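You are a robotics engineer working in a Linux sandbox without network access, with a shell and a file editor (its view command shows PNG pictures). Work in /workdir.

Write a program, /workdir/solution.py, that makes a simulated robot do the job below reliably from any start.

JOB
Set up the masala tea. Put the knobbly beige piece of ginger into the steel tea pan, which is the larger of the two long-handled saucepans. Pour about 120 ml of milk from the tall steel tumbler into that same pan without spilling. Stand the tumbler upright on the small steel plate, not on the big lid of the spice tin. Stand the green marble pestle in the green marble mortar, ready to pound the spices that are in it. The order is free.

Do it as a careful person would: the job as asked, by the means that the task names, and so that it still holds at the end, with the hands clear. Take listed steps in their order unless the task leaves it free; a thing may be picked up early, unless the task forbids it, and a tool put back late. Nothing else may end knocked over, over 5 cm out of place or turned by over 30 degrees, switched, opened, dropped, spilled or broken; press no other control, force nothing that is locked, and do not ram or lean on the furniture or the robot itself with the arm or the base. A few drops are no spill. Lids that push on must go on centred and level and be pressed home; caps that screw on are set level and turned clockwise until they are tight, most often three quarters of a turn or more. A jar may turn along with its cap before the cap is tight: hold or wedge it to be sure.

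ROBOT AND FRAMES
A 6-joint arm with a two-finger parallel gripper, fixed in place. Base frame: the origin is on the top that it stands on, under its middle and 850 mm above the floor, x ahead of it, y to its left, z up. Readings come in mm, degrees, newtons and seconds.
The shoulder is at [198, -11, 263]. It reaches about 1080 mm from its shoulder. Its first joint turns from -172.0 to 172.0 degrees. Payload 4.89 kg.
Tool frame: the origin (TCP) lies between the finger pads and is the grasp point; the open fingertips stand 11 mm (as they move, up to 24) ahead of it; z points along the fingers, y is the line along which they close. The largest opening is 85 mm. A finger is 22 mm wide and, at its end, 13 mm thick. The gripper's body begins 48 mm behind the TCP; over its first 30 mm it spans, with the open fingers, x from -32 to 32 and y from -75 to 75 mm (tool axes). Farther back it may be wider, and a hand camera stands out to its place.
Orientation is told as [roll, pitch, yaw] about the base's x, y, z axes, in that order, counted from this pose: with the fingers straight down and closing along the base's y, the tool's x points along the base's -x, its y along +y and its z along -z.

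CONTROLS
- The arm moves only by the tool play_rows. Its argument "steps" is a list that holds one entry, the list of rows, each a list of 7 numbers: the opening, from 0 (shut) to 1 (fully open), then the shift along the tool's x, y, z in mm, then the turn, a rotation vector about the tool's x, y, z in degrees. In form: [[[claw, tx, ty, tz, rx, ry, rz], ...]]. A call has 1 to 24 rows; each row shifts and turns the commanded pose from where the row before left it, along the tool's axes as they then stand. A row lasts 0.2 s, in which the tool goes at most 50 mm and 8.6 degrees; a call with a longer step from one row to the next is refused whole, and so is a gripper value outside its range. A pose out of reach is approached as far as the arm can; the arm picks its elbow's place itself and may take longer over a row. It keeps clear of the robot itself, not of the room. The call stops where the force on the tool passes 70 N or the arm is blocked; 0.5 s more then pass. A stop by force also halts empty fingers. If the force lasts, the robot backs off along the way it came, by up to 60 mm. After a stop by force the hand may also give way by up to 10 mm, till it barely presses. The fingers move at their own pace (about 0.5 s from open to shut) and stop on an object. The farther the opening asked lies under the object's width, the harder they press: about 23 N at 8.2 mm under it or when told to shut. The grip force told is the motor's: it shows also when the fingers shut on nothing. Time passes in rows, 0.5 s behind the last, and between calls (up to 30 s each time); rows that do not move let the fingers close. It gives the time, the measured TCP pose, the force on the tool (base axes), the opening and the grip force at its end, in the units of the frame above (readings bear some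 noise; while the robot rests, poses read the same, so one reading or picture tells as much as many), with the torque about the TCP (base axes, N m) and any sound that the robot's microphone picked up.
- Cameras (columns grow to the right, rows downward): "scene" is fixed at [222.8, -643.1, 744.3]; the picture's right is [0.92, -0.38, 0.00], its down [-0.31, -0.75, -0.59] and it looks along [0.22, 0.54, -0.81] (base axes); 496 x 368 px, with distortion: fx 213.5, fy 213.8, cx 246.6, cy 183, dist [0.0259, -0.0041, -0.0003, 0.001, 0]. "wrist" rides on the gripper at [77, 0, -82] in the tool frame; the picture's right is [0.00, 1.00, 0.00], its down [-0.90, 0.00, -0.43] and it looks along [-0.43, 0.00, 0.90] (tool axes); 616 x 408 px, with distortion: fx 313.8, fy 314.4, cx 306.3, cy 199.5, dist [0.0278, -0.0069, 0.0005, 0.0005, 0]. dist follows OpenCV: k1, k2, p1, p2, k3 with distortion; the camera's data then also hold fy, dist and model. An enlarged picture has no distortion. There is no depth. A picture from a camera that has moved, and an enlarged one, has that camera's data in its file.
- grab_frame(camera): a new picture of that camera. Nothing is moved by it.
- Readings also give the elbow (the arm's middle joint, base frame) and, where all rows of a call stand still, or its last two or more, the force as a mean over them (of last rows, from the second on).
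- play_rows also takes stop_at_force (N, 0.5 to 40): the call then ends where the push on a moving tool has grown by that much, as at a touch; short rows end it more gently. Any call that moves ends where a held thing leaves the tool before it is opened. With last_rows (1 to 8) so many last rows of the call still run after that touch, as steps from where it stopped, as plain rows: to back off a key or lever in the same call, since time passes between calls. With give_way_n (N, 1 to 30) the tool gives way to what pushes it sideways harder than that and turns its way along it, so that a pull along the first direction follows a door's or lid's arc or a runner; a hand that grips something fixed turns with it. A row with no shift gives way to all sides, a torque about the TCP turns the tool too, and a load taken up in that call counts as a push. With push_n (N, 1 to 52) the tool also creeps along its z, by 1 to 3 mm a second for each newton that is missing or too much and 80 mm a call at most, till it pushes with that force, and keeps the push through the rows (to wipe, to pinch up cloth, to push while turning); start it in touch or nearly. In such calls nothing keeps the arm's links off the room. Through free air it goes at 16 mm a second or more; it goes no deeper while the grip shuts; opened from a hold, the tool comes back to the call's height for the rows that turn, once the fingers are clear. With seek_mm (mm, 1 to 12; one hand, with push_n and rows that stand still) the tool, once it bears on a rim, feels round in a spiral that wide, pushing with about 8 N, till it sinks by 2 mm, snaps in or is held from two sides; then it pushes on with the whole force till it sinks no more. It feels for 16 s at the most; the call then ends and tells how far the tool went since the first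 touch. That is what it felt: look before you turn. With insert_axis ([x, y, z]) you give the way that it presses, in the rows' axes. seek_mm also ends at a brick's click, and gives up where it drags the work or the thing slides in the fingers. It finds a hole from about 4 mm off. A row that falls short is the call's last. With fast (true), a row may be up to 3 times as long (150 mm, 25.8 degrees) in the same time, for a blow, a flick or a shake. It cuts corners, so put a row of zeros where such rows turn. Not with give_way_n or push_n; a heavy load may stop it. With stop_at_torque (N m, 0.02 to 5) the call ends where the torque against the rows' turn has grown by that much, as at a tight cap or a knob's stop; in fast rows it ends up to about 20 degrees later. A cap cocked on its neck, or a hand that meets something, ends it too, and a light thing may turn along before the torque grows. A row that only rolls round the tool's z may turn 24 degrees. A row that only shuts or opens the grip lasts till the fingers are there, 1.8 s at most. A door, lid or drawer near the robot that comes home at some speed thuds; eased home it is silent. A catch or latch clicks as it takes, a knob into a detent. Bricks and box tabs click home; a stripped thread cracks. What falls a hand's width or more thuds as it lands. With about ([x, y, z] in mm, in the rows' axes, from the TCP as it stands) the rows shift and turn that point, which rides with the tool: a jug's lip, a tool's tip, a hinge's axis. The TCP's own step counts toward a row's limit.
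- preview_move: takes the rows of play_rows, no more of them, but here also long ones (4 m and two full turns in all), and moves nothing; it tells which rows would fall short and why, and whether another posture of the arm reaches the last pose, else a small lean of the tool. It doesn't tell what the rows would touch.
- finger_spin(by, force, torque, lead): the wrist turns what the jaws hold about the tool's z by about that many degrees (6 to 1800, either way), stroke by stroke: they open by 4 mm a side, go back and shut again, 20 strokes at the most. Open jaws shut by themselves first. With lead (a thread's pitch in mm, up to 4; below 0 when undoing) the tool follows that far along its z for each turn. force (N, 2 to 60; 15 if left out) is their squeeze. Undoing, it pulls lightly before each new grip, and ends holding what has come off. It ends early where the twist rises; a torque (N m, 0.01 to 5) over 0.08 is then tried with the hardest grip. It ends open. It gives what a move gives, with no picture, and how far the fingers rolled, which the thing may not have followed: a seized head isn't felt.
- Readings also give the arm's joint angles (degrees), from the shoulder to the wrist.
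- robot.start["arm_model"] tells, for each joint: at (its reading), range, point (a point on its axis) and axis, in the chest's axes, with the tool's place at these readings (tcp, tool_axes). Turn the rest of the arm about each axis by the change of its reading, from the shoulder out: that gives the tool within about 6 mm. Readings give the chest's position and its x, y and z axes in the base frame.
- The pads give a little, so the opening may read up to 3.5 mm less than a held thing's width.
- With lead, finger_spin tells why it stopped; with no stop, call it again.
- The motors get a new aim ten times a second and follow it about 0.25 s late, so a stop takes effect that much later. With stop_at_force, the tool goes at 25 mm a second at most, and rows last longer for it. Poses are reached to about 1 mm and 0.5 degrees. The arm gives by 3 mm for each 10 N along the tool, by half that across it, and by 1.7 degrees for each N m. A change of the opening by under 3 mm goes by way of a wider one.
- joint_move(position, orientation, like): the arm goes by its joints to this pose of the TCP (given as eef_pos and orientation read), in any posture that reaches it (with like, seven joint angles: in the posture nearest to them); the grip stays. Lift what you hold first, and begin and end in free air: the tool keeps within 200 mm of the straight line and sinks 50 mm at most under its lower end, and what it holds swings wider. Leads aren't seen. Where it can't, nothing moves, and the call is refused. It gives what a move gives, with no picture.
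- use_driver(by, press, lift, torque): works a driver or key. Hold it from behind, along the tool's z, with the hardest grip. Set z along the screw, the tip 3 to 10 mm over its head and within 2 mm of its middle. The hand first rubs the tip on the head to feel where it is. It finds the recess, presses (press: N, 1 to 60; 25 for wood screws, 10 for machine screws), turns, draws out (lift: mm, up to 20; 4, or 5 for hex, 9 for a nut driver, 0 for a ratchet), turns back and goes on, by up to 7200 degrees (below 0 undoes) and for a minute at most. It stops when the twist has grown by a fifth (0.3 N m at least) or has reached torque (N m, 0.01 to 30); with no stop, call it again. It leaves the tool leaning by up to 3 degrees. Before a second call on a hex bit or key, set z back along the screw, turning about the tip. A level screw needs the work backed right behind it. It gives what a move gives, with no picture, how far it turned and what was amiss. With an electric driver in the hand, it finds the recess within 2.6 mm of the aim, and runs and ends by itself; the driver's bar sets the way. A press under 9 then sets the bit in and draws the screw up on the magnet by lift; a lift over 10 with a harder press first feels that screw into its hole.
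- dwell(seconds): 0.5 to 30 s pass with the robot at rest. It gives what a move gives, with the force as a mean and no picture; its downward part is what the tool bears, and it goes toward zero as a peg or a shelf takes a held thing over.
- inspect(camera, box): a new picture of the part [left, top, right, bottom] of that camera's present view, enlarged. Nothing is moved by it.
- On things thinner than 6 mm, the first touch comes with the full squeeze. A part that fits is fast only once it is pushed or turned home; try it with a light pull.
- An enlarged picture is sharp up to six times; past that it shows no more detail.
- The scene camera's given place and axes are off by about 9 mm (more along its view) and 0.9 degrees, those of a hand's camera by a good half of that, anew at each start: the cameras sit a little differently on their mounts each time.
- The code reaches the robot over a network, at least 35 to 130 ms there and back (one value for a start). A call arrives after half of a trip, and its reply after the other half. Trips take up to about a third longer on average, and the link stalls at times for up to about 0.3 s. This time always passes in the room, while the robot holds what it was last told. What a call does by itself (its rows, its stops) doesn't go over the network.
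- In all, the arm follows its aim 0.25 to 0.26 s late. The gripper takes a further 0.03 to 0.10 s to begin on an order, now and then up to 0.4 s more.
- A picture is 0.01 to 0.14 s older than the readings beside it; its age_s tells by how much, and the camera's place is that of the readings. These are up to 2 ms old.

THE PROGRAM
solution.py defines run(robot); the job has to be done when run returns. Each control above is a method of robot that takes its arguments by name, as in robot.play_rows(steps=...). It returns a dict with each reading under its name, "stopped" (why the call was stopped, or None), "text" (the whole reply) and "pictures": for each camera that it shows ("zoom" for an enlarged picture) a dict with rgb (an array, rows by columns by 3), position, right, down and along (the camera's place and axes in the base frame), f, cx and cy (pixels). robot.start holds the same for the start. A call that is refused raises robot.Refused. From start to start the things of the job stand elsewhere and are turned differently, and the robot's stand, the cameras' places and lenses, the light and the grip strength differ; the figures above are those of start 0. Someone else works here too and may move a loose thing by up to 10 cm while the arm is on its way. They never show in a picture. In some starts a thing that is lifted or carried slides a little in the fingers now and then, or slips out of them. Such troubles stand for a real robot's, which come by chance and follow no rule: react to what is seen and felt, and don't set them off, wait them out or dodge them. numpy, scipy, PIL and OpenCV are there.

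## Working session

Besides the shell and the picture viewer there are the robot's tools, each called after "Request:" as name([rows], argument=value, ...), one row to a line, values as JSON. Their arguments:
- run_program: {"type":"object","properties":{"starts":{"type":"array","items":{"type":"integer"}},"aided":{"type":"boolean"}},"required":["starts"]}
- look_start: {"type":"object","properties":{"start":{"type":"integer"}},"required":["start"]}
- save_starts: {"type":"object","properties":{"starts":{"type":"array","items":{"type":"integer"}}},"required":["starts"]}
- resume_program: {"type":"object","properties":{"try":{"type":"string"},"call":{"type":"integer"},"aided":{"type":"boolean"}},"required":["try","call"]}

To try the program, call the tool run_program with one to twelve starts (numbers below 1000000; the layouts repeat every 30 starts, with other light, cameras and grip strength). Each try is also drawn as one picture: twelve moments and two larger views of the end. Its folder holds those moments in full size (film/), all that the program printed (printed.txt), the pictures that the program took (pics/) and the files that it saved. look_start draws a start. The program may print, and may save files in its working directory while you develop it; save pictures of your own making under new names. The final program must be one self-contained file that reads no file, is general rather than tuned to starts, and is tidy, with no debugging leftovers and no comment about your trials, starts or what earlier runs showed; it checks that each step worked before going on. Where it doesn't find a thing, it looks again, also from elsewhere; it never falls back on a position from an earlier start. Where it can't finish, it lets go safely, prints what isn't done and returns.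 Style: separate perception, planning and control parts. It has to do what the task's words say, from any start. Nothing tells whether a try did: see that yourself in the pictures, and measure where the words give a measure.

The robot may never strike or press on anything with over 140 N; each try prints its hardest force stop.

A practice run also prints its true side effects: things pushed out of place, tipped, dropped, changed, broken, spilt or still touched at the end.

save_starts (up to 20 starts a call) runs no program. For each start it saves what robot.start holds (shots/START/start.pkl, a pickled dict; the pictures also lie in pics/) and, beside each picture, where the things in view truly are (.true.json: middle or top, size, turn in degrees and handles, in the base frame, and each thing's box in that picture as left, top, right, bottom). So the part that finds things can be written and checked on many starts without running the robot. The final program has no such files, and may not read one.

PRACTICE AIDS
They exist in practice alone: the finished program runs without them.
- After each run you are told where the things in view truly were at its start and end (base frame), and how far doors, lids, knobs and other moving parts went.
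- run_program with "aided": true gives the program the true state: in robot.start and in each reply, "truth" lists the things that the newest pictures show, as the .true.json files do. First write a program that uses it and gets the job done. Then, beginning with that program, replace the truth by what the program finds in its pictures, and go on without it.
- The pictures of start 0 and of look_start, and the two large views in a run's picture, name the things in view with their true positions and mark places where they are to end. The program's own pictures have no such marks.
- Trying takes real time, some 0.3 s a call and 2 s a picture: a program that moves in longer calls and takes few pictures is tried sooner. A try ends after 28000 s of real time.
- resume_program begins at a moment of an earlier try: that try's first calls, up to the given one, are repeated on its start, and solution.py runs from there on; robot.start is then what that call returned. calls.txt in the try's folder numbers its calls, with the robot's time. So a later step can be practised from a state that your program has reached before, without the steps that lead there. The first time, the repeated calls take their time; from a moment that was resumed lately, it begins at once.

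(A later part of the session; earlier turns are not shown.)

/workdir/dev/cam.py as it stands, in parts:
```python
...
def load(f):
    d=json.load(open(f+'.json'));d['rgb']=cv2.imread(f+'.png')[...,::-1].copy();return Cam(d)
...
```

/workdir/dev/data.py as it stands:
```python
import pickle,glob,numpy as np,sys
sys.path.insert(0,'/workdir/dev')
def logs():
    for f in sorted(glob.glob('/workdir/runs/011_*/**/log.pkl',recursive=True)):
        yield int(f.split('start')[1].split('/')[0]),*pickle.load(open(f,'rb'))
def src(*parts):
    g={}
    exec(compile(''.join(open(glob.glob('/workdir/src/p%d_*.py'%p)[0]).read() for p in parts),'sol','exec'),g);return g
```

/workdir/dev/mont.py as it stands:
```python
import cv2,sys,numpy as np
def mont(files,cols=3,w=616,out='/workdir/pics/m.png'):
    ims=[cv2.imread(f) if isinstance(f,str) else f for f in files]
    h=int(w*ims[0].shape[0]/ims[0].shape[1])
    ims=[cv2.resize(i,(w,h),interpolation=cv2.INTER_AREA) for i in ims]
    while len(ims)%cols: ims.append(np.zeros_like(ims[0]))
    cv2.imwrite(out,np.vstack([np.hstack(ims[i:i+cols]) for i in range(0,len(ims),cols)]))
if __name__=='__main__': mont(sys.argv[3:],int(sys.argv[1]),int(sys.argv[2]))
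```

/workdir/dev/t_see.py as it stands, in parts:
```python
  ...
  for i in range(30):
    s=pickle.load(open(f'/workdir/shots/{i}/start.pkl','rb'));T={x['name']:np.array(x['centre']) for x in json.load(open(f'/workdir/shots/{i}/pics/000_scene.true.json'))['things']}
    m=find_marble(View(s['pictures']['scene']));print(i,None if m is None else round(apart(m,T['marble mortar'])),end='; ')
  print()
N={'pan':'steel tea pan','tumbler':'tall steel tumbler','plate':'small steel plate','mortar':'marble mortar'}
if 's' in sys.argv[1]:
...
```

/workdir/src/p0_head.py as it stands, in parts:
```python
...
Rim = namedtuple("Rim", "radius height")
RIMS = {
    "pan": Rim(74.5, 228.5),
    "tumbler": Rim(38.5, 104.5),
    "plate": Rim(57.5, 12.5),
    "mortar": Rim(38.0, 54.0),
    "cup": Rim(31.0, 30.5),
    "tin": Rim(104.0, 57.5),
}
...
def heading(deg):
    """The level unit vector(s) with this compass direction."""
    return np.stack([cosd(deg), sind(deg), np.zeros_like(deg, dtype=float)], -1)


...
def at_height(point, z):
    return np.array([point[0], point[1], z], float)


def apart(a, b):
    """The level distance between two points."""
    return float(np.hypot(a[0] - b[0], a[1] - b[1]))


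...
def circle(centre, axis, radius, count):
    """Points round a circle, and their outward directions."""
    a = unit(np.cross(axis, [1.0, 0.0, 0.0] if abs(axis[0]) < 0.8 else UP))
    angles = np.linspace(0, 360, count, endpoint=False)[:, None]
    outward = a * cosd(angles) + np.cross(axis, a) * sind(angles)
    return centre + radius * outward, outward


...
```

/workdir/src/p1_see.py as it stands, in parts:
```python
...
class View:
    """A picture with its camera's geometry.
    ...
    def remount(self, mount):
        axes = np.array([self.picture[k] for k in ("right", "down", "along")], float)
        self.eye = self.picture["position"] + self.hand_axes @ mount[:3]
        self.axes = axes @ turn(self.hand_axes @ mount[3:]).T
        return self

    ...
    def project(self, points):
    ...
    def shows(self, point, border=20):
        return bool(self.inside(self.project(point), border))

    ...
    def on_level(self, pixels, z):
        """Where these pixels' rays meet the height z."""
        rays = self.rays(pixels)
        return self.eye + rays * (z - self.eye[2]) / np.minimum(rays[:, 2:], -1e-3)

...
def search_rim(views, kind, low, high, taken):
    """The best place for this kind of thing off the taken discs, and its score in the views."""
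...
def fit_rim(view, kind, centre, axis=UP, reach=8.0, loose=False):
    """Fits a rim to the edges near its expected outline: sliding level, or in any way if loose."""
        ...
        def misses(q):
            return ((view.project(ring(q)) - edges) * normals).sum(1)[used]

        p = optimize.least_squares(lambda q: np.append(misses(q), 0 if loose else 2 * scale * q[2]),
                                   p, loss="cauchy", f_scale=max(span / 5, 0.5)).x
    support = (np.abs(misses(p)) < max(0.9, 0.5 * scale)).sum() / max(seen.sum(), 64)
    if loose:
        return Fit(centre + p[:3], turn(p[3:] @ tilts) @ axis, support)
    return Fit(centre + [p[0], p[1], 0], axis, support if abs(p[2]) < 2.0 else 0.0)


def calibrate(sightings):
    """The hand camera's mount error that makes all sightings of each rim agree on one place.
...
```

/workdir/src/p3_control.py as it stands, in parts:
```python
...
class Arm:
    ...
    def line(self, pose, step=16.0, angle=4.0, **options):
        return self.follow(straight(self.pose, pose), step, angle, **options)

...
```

View /workdir/pics/m.png

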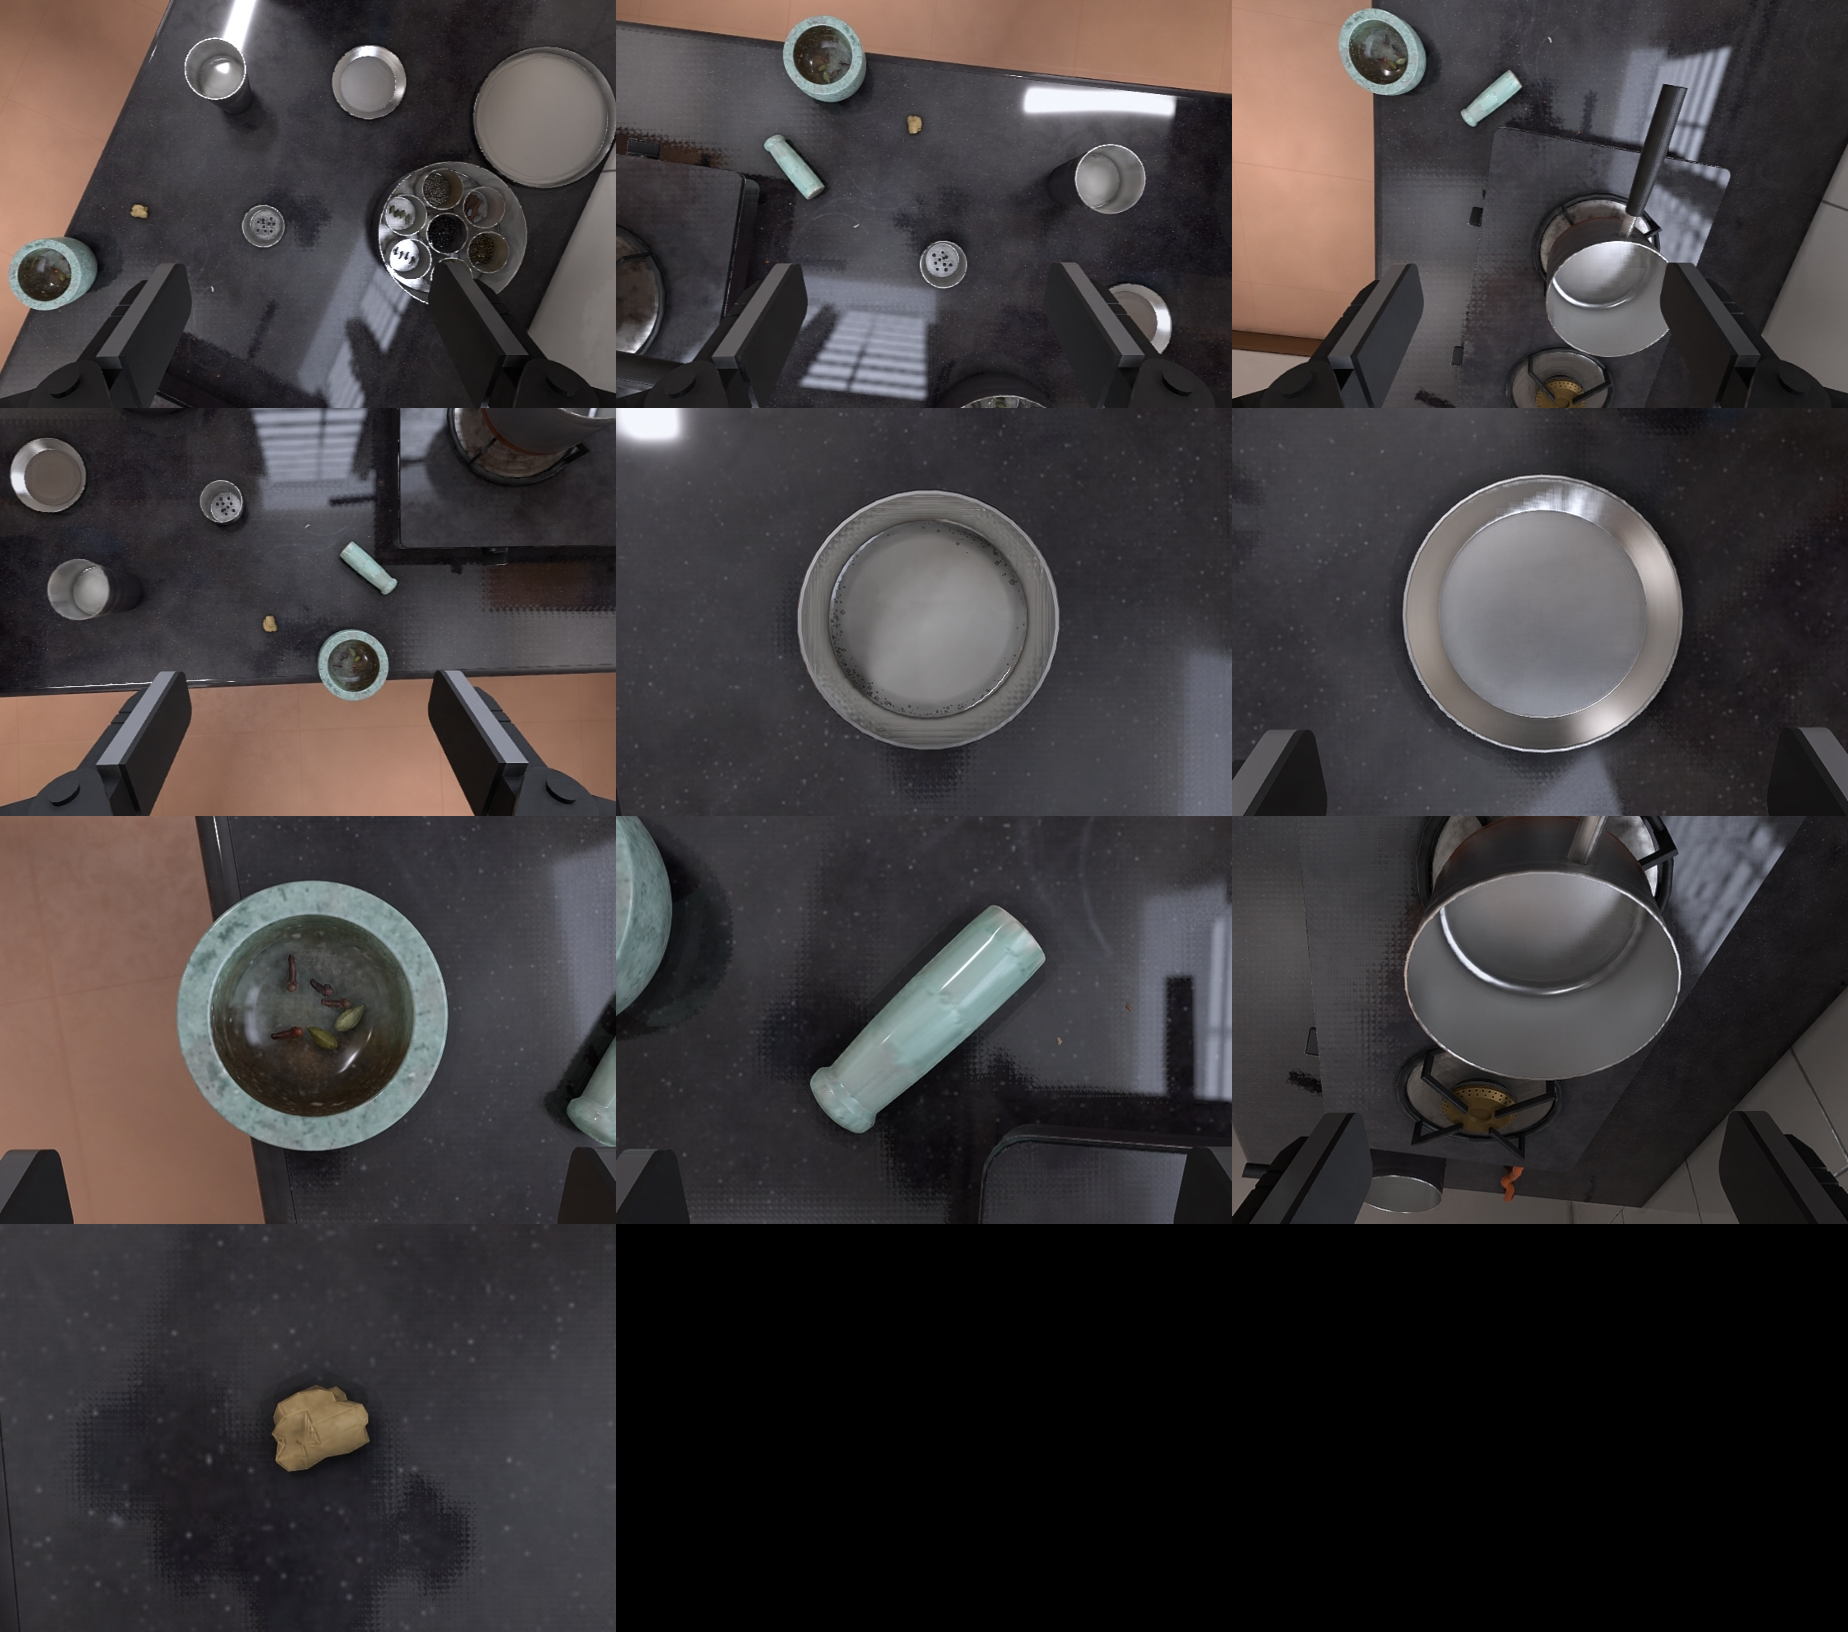

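```bash
cd /workdir; cat > dev/t_rim.py <<'E'
import sys,time;sys.path.insert(0,'/workdir/dev')
from data import *
s=''.join(open(glob.glob('/workdir/src/p%d_*.py'%p)[0]).read() for p in (0,1))
s=s.replace("return Fit(centre + [p[0], p[1], 0], axis, support if abs(p[2]) < 2.0 else 0.0)","return Fit(centre + [p[0], p[1], 0], p[2], support)")
exec(s)
np.set_printoptions(precision=1,suppress=True,linewidth=200)
def hand_axes(d):
    M=np.array([d['right'],d['down'],d['along']]);C=np.array([[0,1,0],[-.9029,0,-.4299],[-.4299,0,.9029]]);return M.T@C
N={'pan':'steel tea pan','tumbler':'tall steel tumbler','plate':'small steel plate','mortar':'marble mortar'}
for n,st,log in logs():
    T={x['name']:x for x in st['truth']};tp={k:at_height(np.array(T[v]['centre']),RIMS[k].height) for k,v in N.items()};tp['pan']=tp['pan']-78*heading(T[N['pan']]['yaw'])
    V=[View(d,hand_axes(d)) for t,d,_ in log]
    print(n)
    for k in N:
        o=''
        for i,v in enumerate(V):
            if v.shows(tp[k]):
                f=fit_rim(v,k,tp[k],reach=16.)
                o+=f' [{i}] e{apart(f.centre,tp[k]):.0f} dr{f.axis if np.isscalar(f.axis) else 99:.1f} s{f.support:.2f}'
        print('  ',k,o)
E
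python3 dev/t_rim.py
```

```text
31
   pan  [2] e10 dr-0.9 s0.92 [8] e16 dr-3.4 s0.85
   tumbler  [0] e11 dr2.5 s1.00 [1] e4 dr2.5 s1.00 [3] e9 dr2.5 s1.00 [4] e5 dr2.7 s1.00
   plate  [0] e6 dr2.4 s1.00 [1] e8 dr2.5 s0.77 [3] e10 dr2.1 s1.00 [5] e5 dr3.2 s1.00
   mortar  [0] e12 dr0.9 s0.68 [1] e7 dr0.8 s1.00 [3] e6 dr0.6 s1.00 [6] e5 dr1.8 s1.00
34
   pan  [2] e13 dr-2.5 s0.81 [8] e18 dr-5.4 s0.95
   tumbler  [0] e3 dr2.2 s0.89 [1] e4 dr1.9 s1.00 [3] e4 dr1.7 s0.97 [4] e1 dr1.8 s1.00
   plate  [0] e2 dr1.6 s1.00 [1] e2 dr2.1 s0.54 [3] e4 dr1.8 s1.00 [5] e1 dr1.9 s1.00
   mortar  [0] e4 dr0.3 s1.00 [1] e3 dr0.5 s1.00 [2] e3 dr0.4 s1.00 [3] e2 dr0.3 s1.00 [6] e1 dr1.1 s1.00
35
   pan  [2] e13 dr-2.7 s0.98 [8] e18 dr-5.8 s0.86
   tumbler  [1] e5 dr1.7 s1.00 [3] e3 dr1.8 s0.99 [4] e1 dr1.4 s1.00
   plate  [0] e2 dr1.5 s1.00 [1] e3 dr1.5 s1.00 [3] e2 dr1.1 s1.00 [5] e1 dr1.3 s1.00
   mortar  [0] e3 dr0.1 s0.76 [1] e2 dr0.1 s1.00 [2] e1 dr0.1 s1.00 [3] e2 dr0.1 s1.00 [6] e2 dr0.7 s1.00
37
   pan  [2] e13 dr-3.0 s0.99 [8] e16 dr-6.3 s0.84
   tumbler  [0] e1 dr1.6 s1.00 [1] e4 dr1.7 s1.00 [3] e3 dr2.0 s0.99 [4] e3 dr0.8 s1.00
   plate  [0] e4 dr1.6 s1.00 [1] e7 dr1.6 s1.00 [3] e1 dr1.2 s1.00 [5] e3 dr0.5 s1.00
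   mortar  [0] e3 dr-0.7 s1.00 [1] e3 dr-0.9 s1.00 [2] e2 dr-0.8 s1.00 [3] e5 dr-0.8 s1.00 [6] e3 dr-0.1 s1.00 [7] e2 dr-0.4 s0.83
40
   pan  [2] e13 dr-3.1 s0.96 [8] e16 dr-5.8 s0.89
   tumbler  [1] e11 dr1.8 s0.84 [3] e10 dr1.4 s1.00 [4] e9 dr1.1 s1.00
   plate  [0] e11 dr1.0 s1.00 [1] e16 dr-7.0 s0.36 [3] e16 dr0.4 s1.00 [5] e9 dr0.8 s1.00
   mortar  [0] e10 dr-0.3 s1.00 [1] e10 dr-0.1 s1.00 [3] e10 dr-0.2 s1.00 [6] e9 dr0.3 s1.00
42
   pan  [2] e11 dr-2.5 s0.97 [8] e15 dr-5.2 s1.00
   tumbler  [0] e2 dr2.4 s0.88 [1] e5 dr2.2 s1.00 [3] e5 dr1.6 s0.95 [4] e3 dr1.3 s1.00
   plate  [0] e2 dr2.1 s1.00 [1] e4 dr1.9 s0.72 [3] e6 dr1.6 s1.00 [5] e3 dr1.3 s1.00
   mortar  [0] e4 dr-0.6 s0.85 [1] e3 dr-0.6 s1.00 [2] e2 dr-0.5 s1.00 [3] e4 dr-0.7 s1.00 [6] e3 dr0.4 s1.00
45
   pan  [2] e15 dr-3.6 s0.92 [8] e14 dr-6.2 s0.99
   tumbler  [0] e10 dr1.7 s0.97 [1] e13 dr1.4 s0.85 [3] e7 dr1.9 s0.69 [4] e8 dr0.4 s1.00
   plate  [0] e10 dr1.6 s1.00 [1] e11 dr1.0 s0.93 [3] e9 dr1.3 s1.00 [5] e8 dr-0.3 s1.00
   mortar  [1] e13 dr-1.3 s1.00 [2] e9 dr-1.0 s1.00 [3] e9 dr-1.3 s0.79 [6] e8 dr-0.7 s1.00
51
   pan  [2] e13 dr-1.9 s0.89 [8] e10 dr-2.9 s0.99
   tumbler  [0] e14 dr2.3 s1.00 [1] e7 dr2.1 s0.71 [3] e16 dr2.2 s1.00 [4] e11 dr2.0 s1.00
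   plate  [0] e11 dr2.2 s0.98 [1] e10 dr1.8 s0.86 [3] e13 dr2.0 s1.00 [5] e10 dr2.1 s1.00
   mortar  [0] e16 dr0.5 s1.00 [1] e10 dr0.4 s1.00 [3] e13 dr0.4 s1.00 [6] e10 dr1.2 s0.99
56
   pan  [2] e10 dr-3.4 s0.80 [8] e13 dr-6.7 s0.80
   tumbler  [0] e14 dr0.8 s1.00 [1] e7 dr1.1 s1.00 [3] e13 dr0.9 s1.00 [4] e7 dr0.1 s1.00
   plate  [0] e12 dr0.4 s1.00 [1] e7 dr2.6 s0.48 [5] e6 dr-0.5 s1.00
   mortar  [0] e11 dr-1.1 s1.00 [1] e10 dr-1.2 s1.00 [3] e10 dr-1.1 s1.00 [6] e6 dr-0.7 s0.99
57
   pan  [2] e11 dr-3.2 s0.88 [8] e7 dr-4.6 s1.00
   tumbler  [0] e5 dr1.7 s0.86 [1] e4 dr1.4 s1.00 [3] e7 dr1.5 s0.96 [4] e4 dr1.0 s1.00
   plate  [0] e6 dr1.2 s1.00 [1] e5 dr1.2 s0.62 [3] e6 dr1.1 s1.00 [5] e4 dr0.7 s1.00
   mortar  [0] e6 dr-0.1 s0.98 [1] e4 dr-0.1 s1.00 [3] e6 dr-0.1 s1.00 [6] e5 dr0.3 s1.00
```

```bash
cd /workdir; cat > dev/t_rim2.py <<'E'
import sys,time;sys.path.insert(0,'/workdir/dev')
from data import *
s=''.join(open(glob.glob('/workdir/src/p%d_*.py'%p)[0]).read() for p in (0,1))
s=s.replace("return Fit(centre + [p[0], p[1], 0], axis, support if abs(p[2]) < 2.0 else 0.0)","return Fit(centre + [p[0], p[1], 0], p[2], support)")
exec(s)
np.set_printoptions(precision=1,suppress=True,linewidth=200)
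def hand_axes(d):
    M=np.array([d['right'],d['down'],d['along']]);C=np.array([[0,1,0],[-.9029,0,-.4299],[-.4299,0,.9029]]);return M.T@C
N={'tumbler':'tall steel tumbler','plate':'small steel plate','mortar':'marble mortar'}
RIMS['tumbler']=Rim(39.5,104.5);RIMS['plate']=Rim(58.5,12.5)
for n,st,log in logs():
    T={x['name']:x for x in st['truth']};tp={k:at_height(np.array(T[v]['centre']),RIMS[k].height) for k,v in N.items()};pan=np.array(T['steel tea pan']['centre'])-78*heading(T['steel tea pan']['yaw'])
    V=[View(d,hand_axes(d)) for t,d,_ in log]
    sight=[]
    for k in N:
        for i,v in enumerate(V):
            if v.shows(tp[k]):
                f=fit_rim(v,k,tp[k],reach=16.)
                if f.support>.8: sight.append((v,k,tp[k][2],v.project(f.centre)))
    def res(m): return np.concatenate([(v.remount(m).on_level(px,z)[0]-tp[k])[:2] for v,k,z,px in sight]+[m/[12,12,12,1.2,1.2,1.2]])
    r=optimize.least_squares(res,np.zeros(6));m=r.x;m2=calibrate(sight)
    for v in V:v.remount(m)
    print(n,'mount',m[:3],m[3:].round(2).tolist(),'rms %.2f'%r.fun.std(),' self',m2[:3],m2[3:].round(2).tolist())
    o=''
    for k in N: o+=f'  {k} '+' '.join('%.1f'%fit_rim(v,k,tp[k]).axis for v in V if v.shows(tp[k]))
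    print(o)
    for i in (2,8):
        f=fit_rim(V[i],'pan',at_height(pan,210),loose=True);print('    pan',i,f.centre-at_height(pan,0),f.axis.round(2).tolist(),round(f.support,2),end='')
    print()
    best=[]
    for h in (50,54,58,62):
      for rad in (100,102,104,106,108):
        RIMS['tin']=Rim(rad,h)
        if not best: c,sc=search_rim(V[:4],'tin',(60,-900),(1150,650),[]);lo,hi=c[:2]-130,c[:2]+130
        best.append((round(search_rim(V[:1],'tin',lo,hi,[])[1],2),rad,h))
    print('    tin',c,sorted(best)[-3:])
E
python3 dev/t_rim2.py
```

```text
31 mount [-2.4  3.2  7.8] [-0.19, 0.19, -0.41] rms 0.50  self [-4.   4.9  9.5] [-0.02, 0.29, -0.2]
  tumbler 0.6 0.7 0.6 0.4  plate 0.4 0.5 -0.0 0.2  mortar -0.1 -0.0 -0.1 0.6
    pan 2 [ -3.3   3.2 215.8] [-0.01, -0.01, 1.0] 0.91    pan 8 [ -2.8   3.  212.4] [-0.01, -0.0, 1.0] 0.92
    tin [ 860. -522.   50.] [(np.float64(0.0), 108, 54), (np.float64(0.0), 108, 58), (np.float64(0.0), 108, 62)]
34 mount [-2.1 -1.3  4. ] [-0.15, -0.05, 0.12] rms 0.43  self [-2.4 -1.2  4.4] [-0.17, -0.07, 0.17]
  tumbler 0.7 0.5 0.2 0.1  plate 0.1 0.6 0.1 -0.1  mortar -0.1 -0.0 0.0 -0.1 0.4
    pan 2 [ -4.2  -1.8 216. ] [0.01, -0.01, 1.0] 0.81    pan 8 [ -2.6  -0.5 211.9] [0.0, -0.0, 1.0] 0.93
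    tin [976. 242.  50.] [(np.float64(0.0), 108, 54), (np.float64(0.0), 108, 58), (np.float64(0.0), 108, 62)]
35 mount [-3.1 -0.5  3.3] [0.1, 0.33, 0.25] rms 0.38  self [-2.4 -1.   3. ] [0.06, 0.27, 0.18]
  tumbler 0.2 0.5 -0.2  plate 0.1 -0.2 -0.1 -0.7  mortar -0.3 -0.1 -0.1 -0.2 0.0
    pan 2 [ -3.2   2.2 212.9] [0.0, -0.0, 1.0] 0.98    pan 8 [ -1.    1.3 210.3] [-0.0, -0.0, 1.0] 0.95
    tin [ 860. -522.   50.] [(np.float64(0.0), 108, 54), (np.float64(0.0), 108, 58), (np.float64(0.0), 108, 62)]
37 mount [ 0.7  3.  -2.3] [0.31, 0.41, -0.56] rms 0.30  self [ 1.2  2.9 -2.1] [0.27, 0.35, -0.54]
  tumbler 0.9 1.0 1.2 0.2  plate 1.2 0.8 0.6 0.0  mortar -0.6 -0.6 -0.4 -0.7 0.3 0.1
    pan 2 [ -4.7   4.  217.1] [0.0, -0.0, 1.0] 0.99    pan 8 [ -3.1   2.5 212.3] [-0.01, -0.0, 1.0] 0.99
    tin [580. -22.  50.] [(np.float64(0.71), 108, 58), (np.float64(0.72), 106, 62), (np.float64(0.72), 108, 54)]
40 mount [ 0.6 -5.8  0.7] [0.53, 0.38, -0.03] rms 0.60  self [ 0.9 -7.3  1.1] [0.38, 0.27, -0.08]
  tumbler 0.5 0.7 0.0  plate 0.1 -0.1 0.2 -0.3  mortar 0.0 0.0 -0.2 0.2
    pan 2 [ -3.4  -1.2 213.8] [0.0, 0.0, 1.0] 0.95    pan 8 [ -1.8  -0.6 211. ] [-0.0, -0.01, 1.0] 0.93
    tin [978. 238.  50.] [(np.float64(0.0), 108, 54), (np.float64(0.0), 108, 58), (np.float64(0.0), 108, 62)]
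42 mount [0.4 0.2 2.7] [0.16, 0.13, 0.48] rms 0.50  self [ 1.9 -1.7  2.4] [0.0, -0.01, 0.33]
  tumbler 1.3 0.8 0.7 -0.0  plate 0.9 0.3 0.8 -0.3  mortar -0.6 -0.6 -0.6 -0.9 -0.0
    pan 2 [ -4.8  -2.6 215.4] [0.0, -0.0, 1.0] 0.98    pan 8 [ -2.6  -0.2 211.8] [-0.0, -0.0, 1.0] 0.98
    tin [980. 238.  50.] [(np.float64(0.0), 108, 54), (np.float64(0.0), 108, 58), (np.float64(0.0), 108, 62)]
45 mount [ 5.7  6.3 -4. ] [-0.3, 0.18, 0.18] rms 0.52  self [ 5.6  7.6 -3.5] [-0.2, 0.13, 0.23]
  tumbler 1.3 1.3 1.2 0.3  plate 1.2 0.9 0.9 0.1  mortar -0.8 -0.9 -0.8 0.2
    pan 2 [ -5.2   3.7 217.4] [-0.01, -0.0, 1.0] 0.92    pan 8 [ -3.    2.2 212.9] [-0.01, -0.0, 1.0] 0.99
    tin [ 864. -522.   50.] [(np.float64(0.0), 108, 54), (np.float64(0.0), 108, 58), (np.float64(0.0), 108, 62)]
51 mount [2.1 7.3 7.8] [-0.28, 0.1, -0.05] rms 0.65  self [1.7 5.7 7.1] [-0.39, 0.18, -0.21]
  tumbler 0.5 0.5 0.4 0.0  plate 0.4 0.1 0.0 -0.4  mortar -0.2 -0.1 -0.1 0.2
    pan 2 [ -3.5   0.7 213.3] [-0.0, -0.0, 1.0] 0.89    pan 8 [ -1.7   0.8 211.6] [0.0, -0.0, 1.0] 0.98
    tin [ 816. -482.   50.] [(np.float64(0.05), 108, 50), (np.float64(0.06), 100, 50), (np.float64(0.06), 102, 50)]
56 mount [ 3.7 -3.4 -5. ] [0.43, 0.58, 0.0] rms 0.62  self [ 3.5 -4.4 -5.3] [0.41, 0.59, -0.1]
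  tumbler 0.8 0.7 0.7 0.0  plate 0.3 0.7 0.5 -0.2  mortar -0.4 -0.4 -0.6 0.2
    pan 2 [ -3.2  -3.7 215.1] [-0.01, -0.01, 1.0] 0.84    pan 8 [ -2.   -1.3 211.6] [-0.0, -0.01, 1.0] 0.97
    tin [220. 450.  50.] [(np.float64(0.92), 100, 62), (np.float64(0.92), 102, 50), (np.float64(0.93), 100, 58)]
57 mount [0.7 2.9 2.5] [0.05, 0.37, 0.04] rms 0.58  self [3.  0.5 1.5] [-0.22, 0.13, -0.07]
  tumbler 0.6 0.2 0.4 -0.3  plate 0.2 -0.2 0.1 -0.7  mortar -0.2 -0.1 -0.4 -0.0
    pan 2 [ -2.9   0.2 211.5] [-0.0, -0.0, 1.0] 0.88    pan 8 [ -0.7   0.4 210.7] [0.0, 0.0, 1.0] 1.0
    tin [ 812. -488.   50.] [(np.float64(0.06), 104, 50), (np.float64(0.06), 106, 50), (np.float64(0.06), 108, 50)]
```

```bash
cd /workdir; sed -i 's/"pan": Rim(74.5, 228.5)/"pan": Rim(75.5, 209.0)/; s/"tumbler": Rim(38.5, 104.5)/"tumbler": Rim(39.7, 104.5)/; s/"plate": Rim(57.5, 12.5)/"plate": Rim(58.6, 12.5)/; s/"tin": Rim(104.0, 57.5)/"tin": Rim(101.0, 57.5)/' src/p0_head.py; sed -i 's/abs(p\[2\]) < 2.0/abs(p[2]) < 1.5 + 0.03 * radius/' src/p1_see.py
python3 - <<'E'
import sys,json;sys.path.insert(0,'dev')
from data import *
globals().update(src(0,1))
import matplotlib
E
python3 - <<'E'
import sys,json;sys.path.insert(0,'/workdir/dev')
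from data import *
globals().update(src(0,1))
ims=[]
for i in range(30):
    T={x['name']:x for x in json.load(open(f'/workdir/shots/{i}/pics/000_scene.true.json'))['things']}
    im=np.full((420,420,3),255,np.uint8);k=0.3
    P=lambda p:(int(210-p[1]*k),int(380-p[0]*k))
    cv2.rectangle(im,P((158,220)),P((-110,-220)),(150,150,150),1)
    for n,x in T.items():
        c=np.array(x['centre'])
        if 'pan' in n:
            b=c-78*heading(x['yaw']);cv2.circle(im,P(b),int(75*k),(0,0,0),2);cv2.line(im,P(b+75*heading(x['yaw'])),P(b+230*heading(x['yaw'])),(0,0,0),3)
            d=0 if b[1]>0 else -45
            sc=b+144*heading(d)-11*heading(d+90);cs=[sc+a*299*heading(d-2)+bb*165*heading(d+88) for a,bb in((1,1),(1,-1),(-1,-1),(-1,1))]
            cv2.polylines(im,[np.array([P(q) for q in cs])],True,(100,100,100),1)
            for v in(-150,600): cv2.line(im,P(v*heading(d+90)-2000*heading(d)),P(v*heading(d+90)+2000*heading(d)),(200,200,0),1)
        elif 'pestle' in n:
            cv2.line(im,P(c-40*heading(x['yaw'])),P(c+40*heading(x['yaw'])),(0,160,0),9);cv2.circle(im,P(c+45*heading(x['yaw'])),3,(0,0,255),-1)
        else:
            col={'g':(0,140,255),'t':(255,0,0),'s':(180,120,120),'m':(0,160,0)}[n[0]]
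            cv2.circle(im,P(c),int(x['size'][0]/2*k),col,2)
    cv2.putText(im,str(i),(5,20),0,.7,(0,0,0),2);cv2.rectangle(im,(0,0),(419,419),(0,0,0),1);ims.append(im)
from mont import mont
mont(ims,6,320)
E
```

```text
Traceback (most recent call last):
  File "<stdin>", line 4, in <module>
ModuleNotFoundError: No module named 'matplotlib'
Traceback (most recent call last):
  File "<stdin>", line 21, in <module>
KeyError: 'c'
```

View /workdir/pics/m.png

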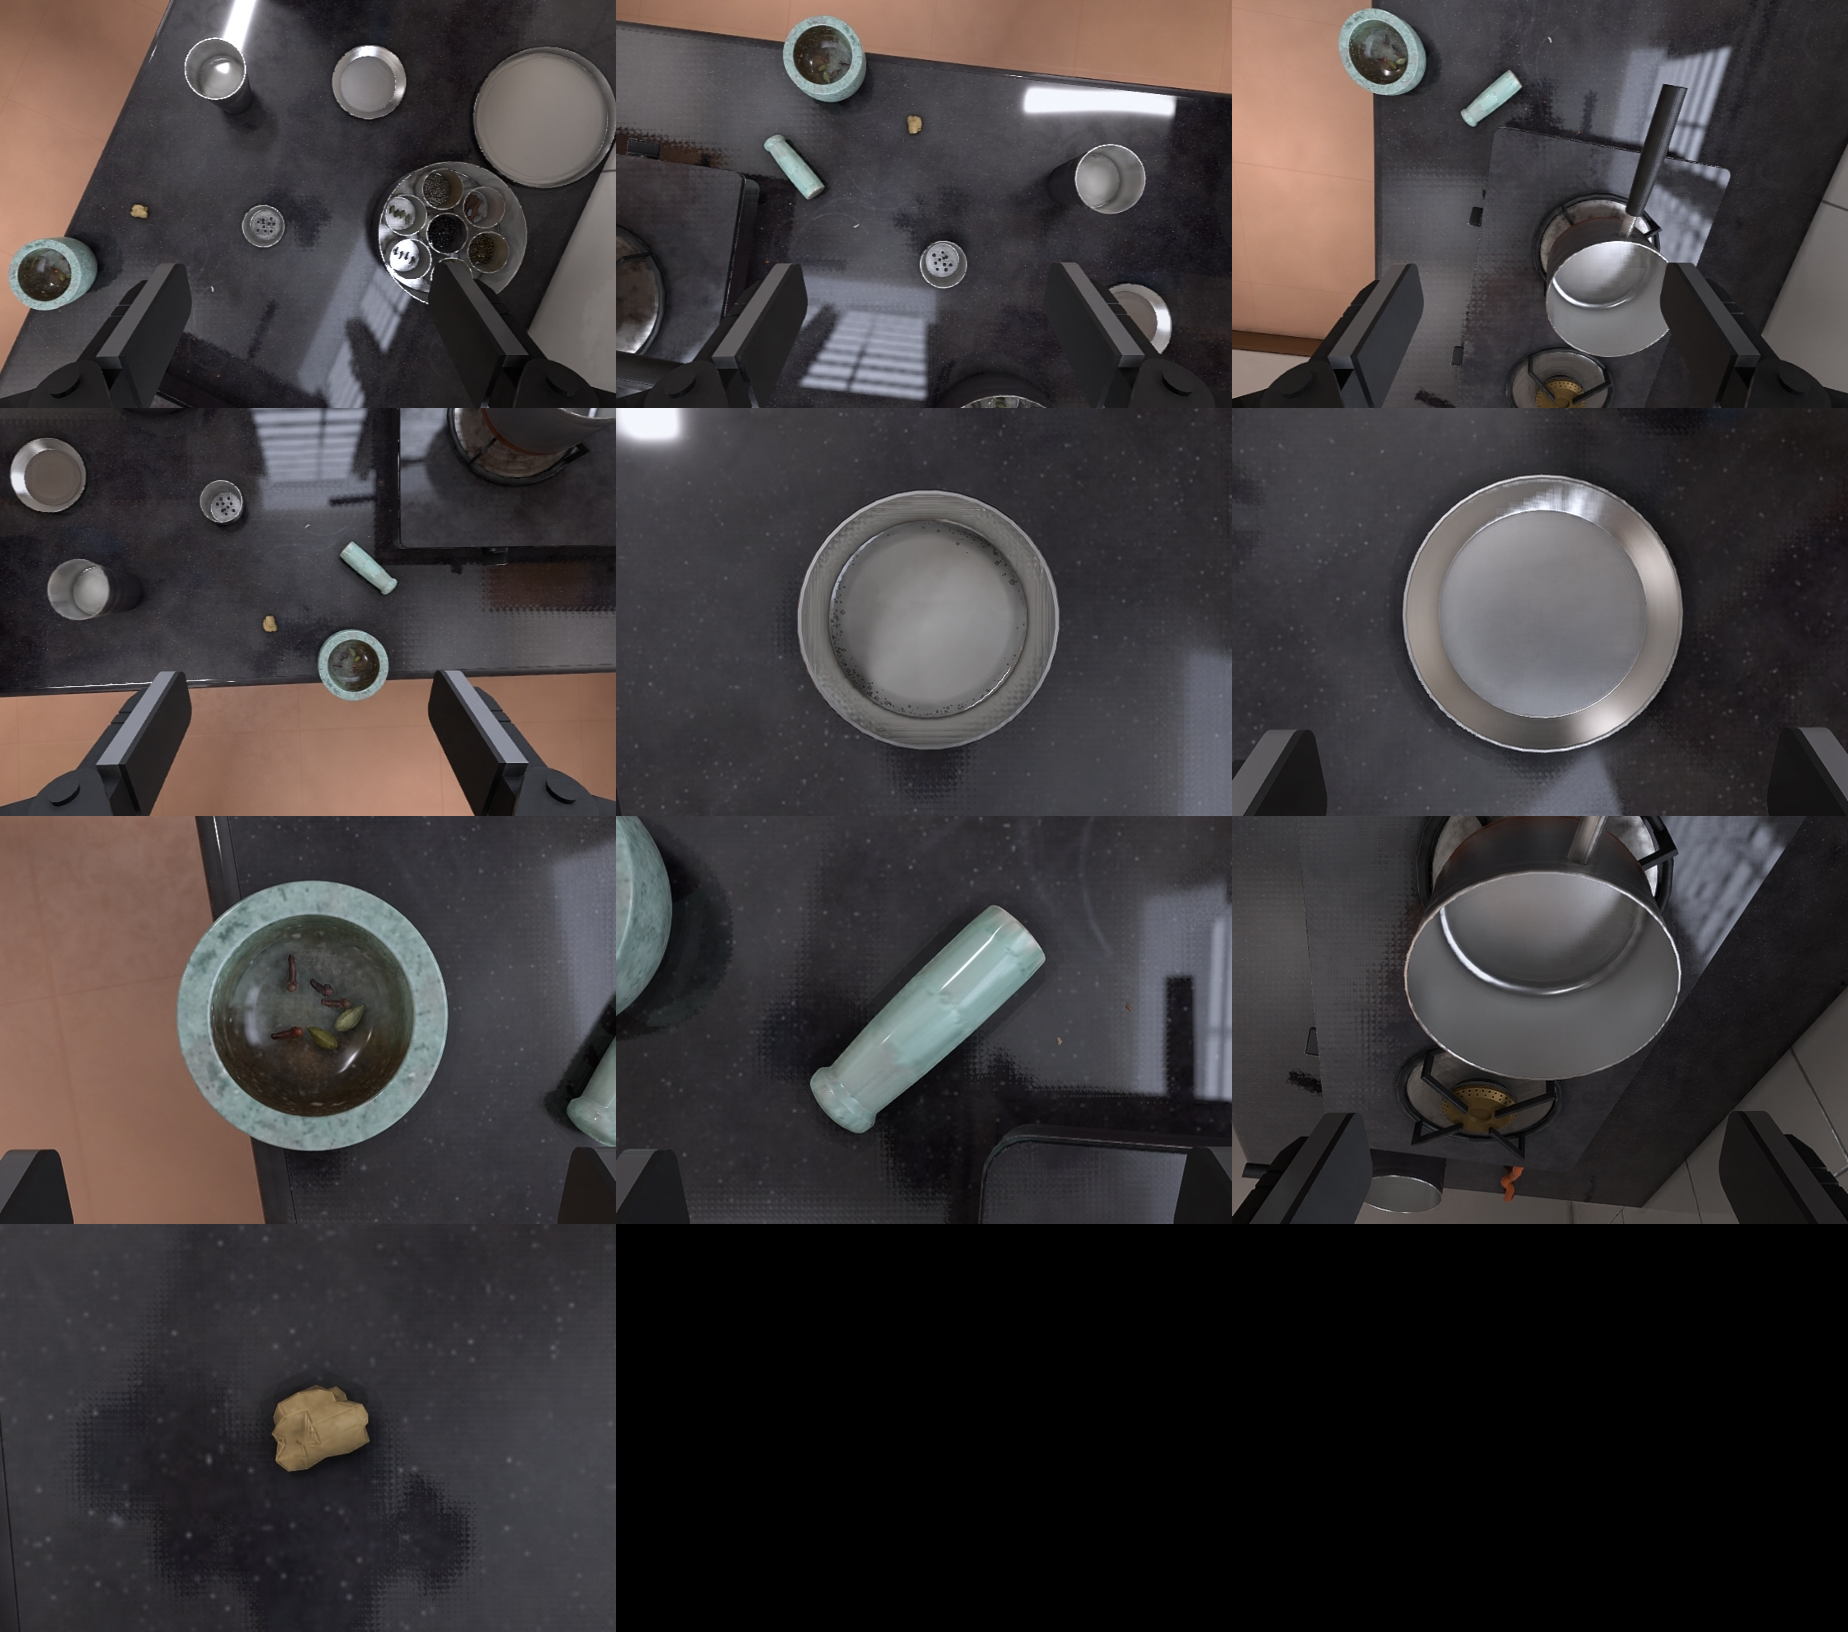

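```bash
cd /workdir; cat > dev/layouts.py <<'E'
import sys,json;sys.path.insert(0,'/workdir/dev')
from data import *
globals().update(src(0,1))
ims=[];names=set()
for i in range(30):
    T={x['name']:x for x in json.load(open(f'/workdir/shots/{i}/pics/000_scene.true.json'))['things']}
    im=np.full((420,420,3),255,np.uint8);k=0.3
    P=lambda p:(int(170-p[1]*k),int(380-p[0]*k))
    cv2.rectangle(im,P((158,220)),P((-110,-220)),(150,150,150),1)
    for n,x in T.items():
        names.add(n)
        if 'size' not in x: print(i,x);continue
        c=np.array(x['centre'])
        if 'tea pan' in n:
            b=c-78*heading(x['yaw']);cv2.circle(im,P(b),int(75*k),(0,0,0),2);cv2.line(im,P(b+75*heading(x['yaw'])),P(b+230*heading(x['yaw'])),(0,0,0),3)
            d=0 if b[1]>0 else -45
            sc=b+144*heading(d)-11*heading(d+90);cs=[sc+a*299*heading(d-2)+bb*165*heading(d+88) for a,bb in((1,1),(1,-1),(-1,-1),(-1,1))]
            cv2.polylines(im,[np.array([P(q) for q in cs])],True,(100,100,100),1)
            for v in(-150,600): cv2.line(im,P(v*heading(d+90)-2000*heading(d)),P(v*heading(d+90)+2000*heading(d)),(200,200,0),1)
        elif 'pestle' in n:
            cv2.line(im,P(c-40*heading(x['yaw'])),P(c+40*heading(x['yaw'])),(0,160,0),9);cv2.circle(im,P(c+45*heading(x['yaw'])),3,(0,0,255),-1)
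        else:
            col={'g':(0,140,255),'t':(255,0,0),'s':(180,120,120),'m':(0,160,0)}.get(n[0],(255,0,255))
            cv2.circle(im,P(c),int(x['size'][0]/2*k),col,2)
    cv2.putText(im,str(i),(5,20),0,.7,(0,0,0),2);cv2.rectangle(im,(0,0),(419,419),(0,0,0),1);ims.append(im)
from mont import mont
mont(ims,6,320);print(names)
E
python3 dev/layouts.py | cut -c1-250 | tail -8
```

```text
{'ginger piece', 'cinnamon bark piece', 'cumin cup', 'black pepper cup', 'marble pestle', 'coriander cup', 'tall steel tumbler', 'cardamom cup', 'cumin jar', 'steel tea pan', 'cardamom pod', 'cinnamon cup', 'marble mortar', 'small steel cup', 'small 
```

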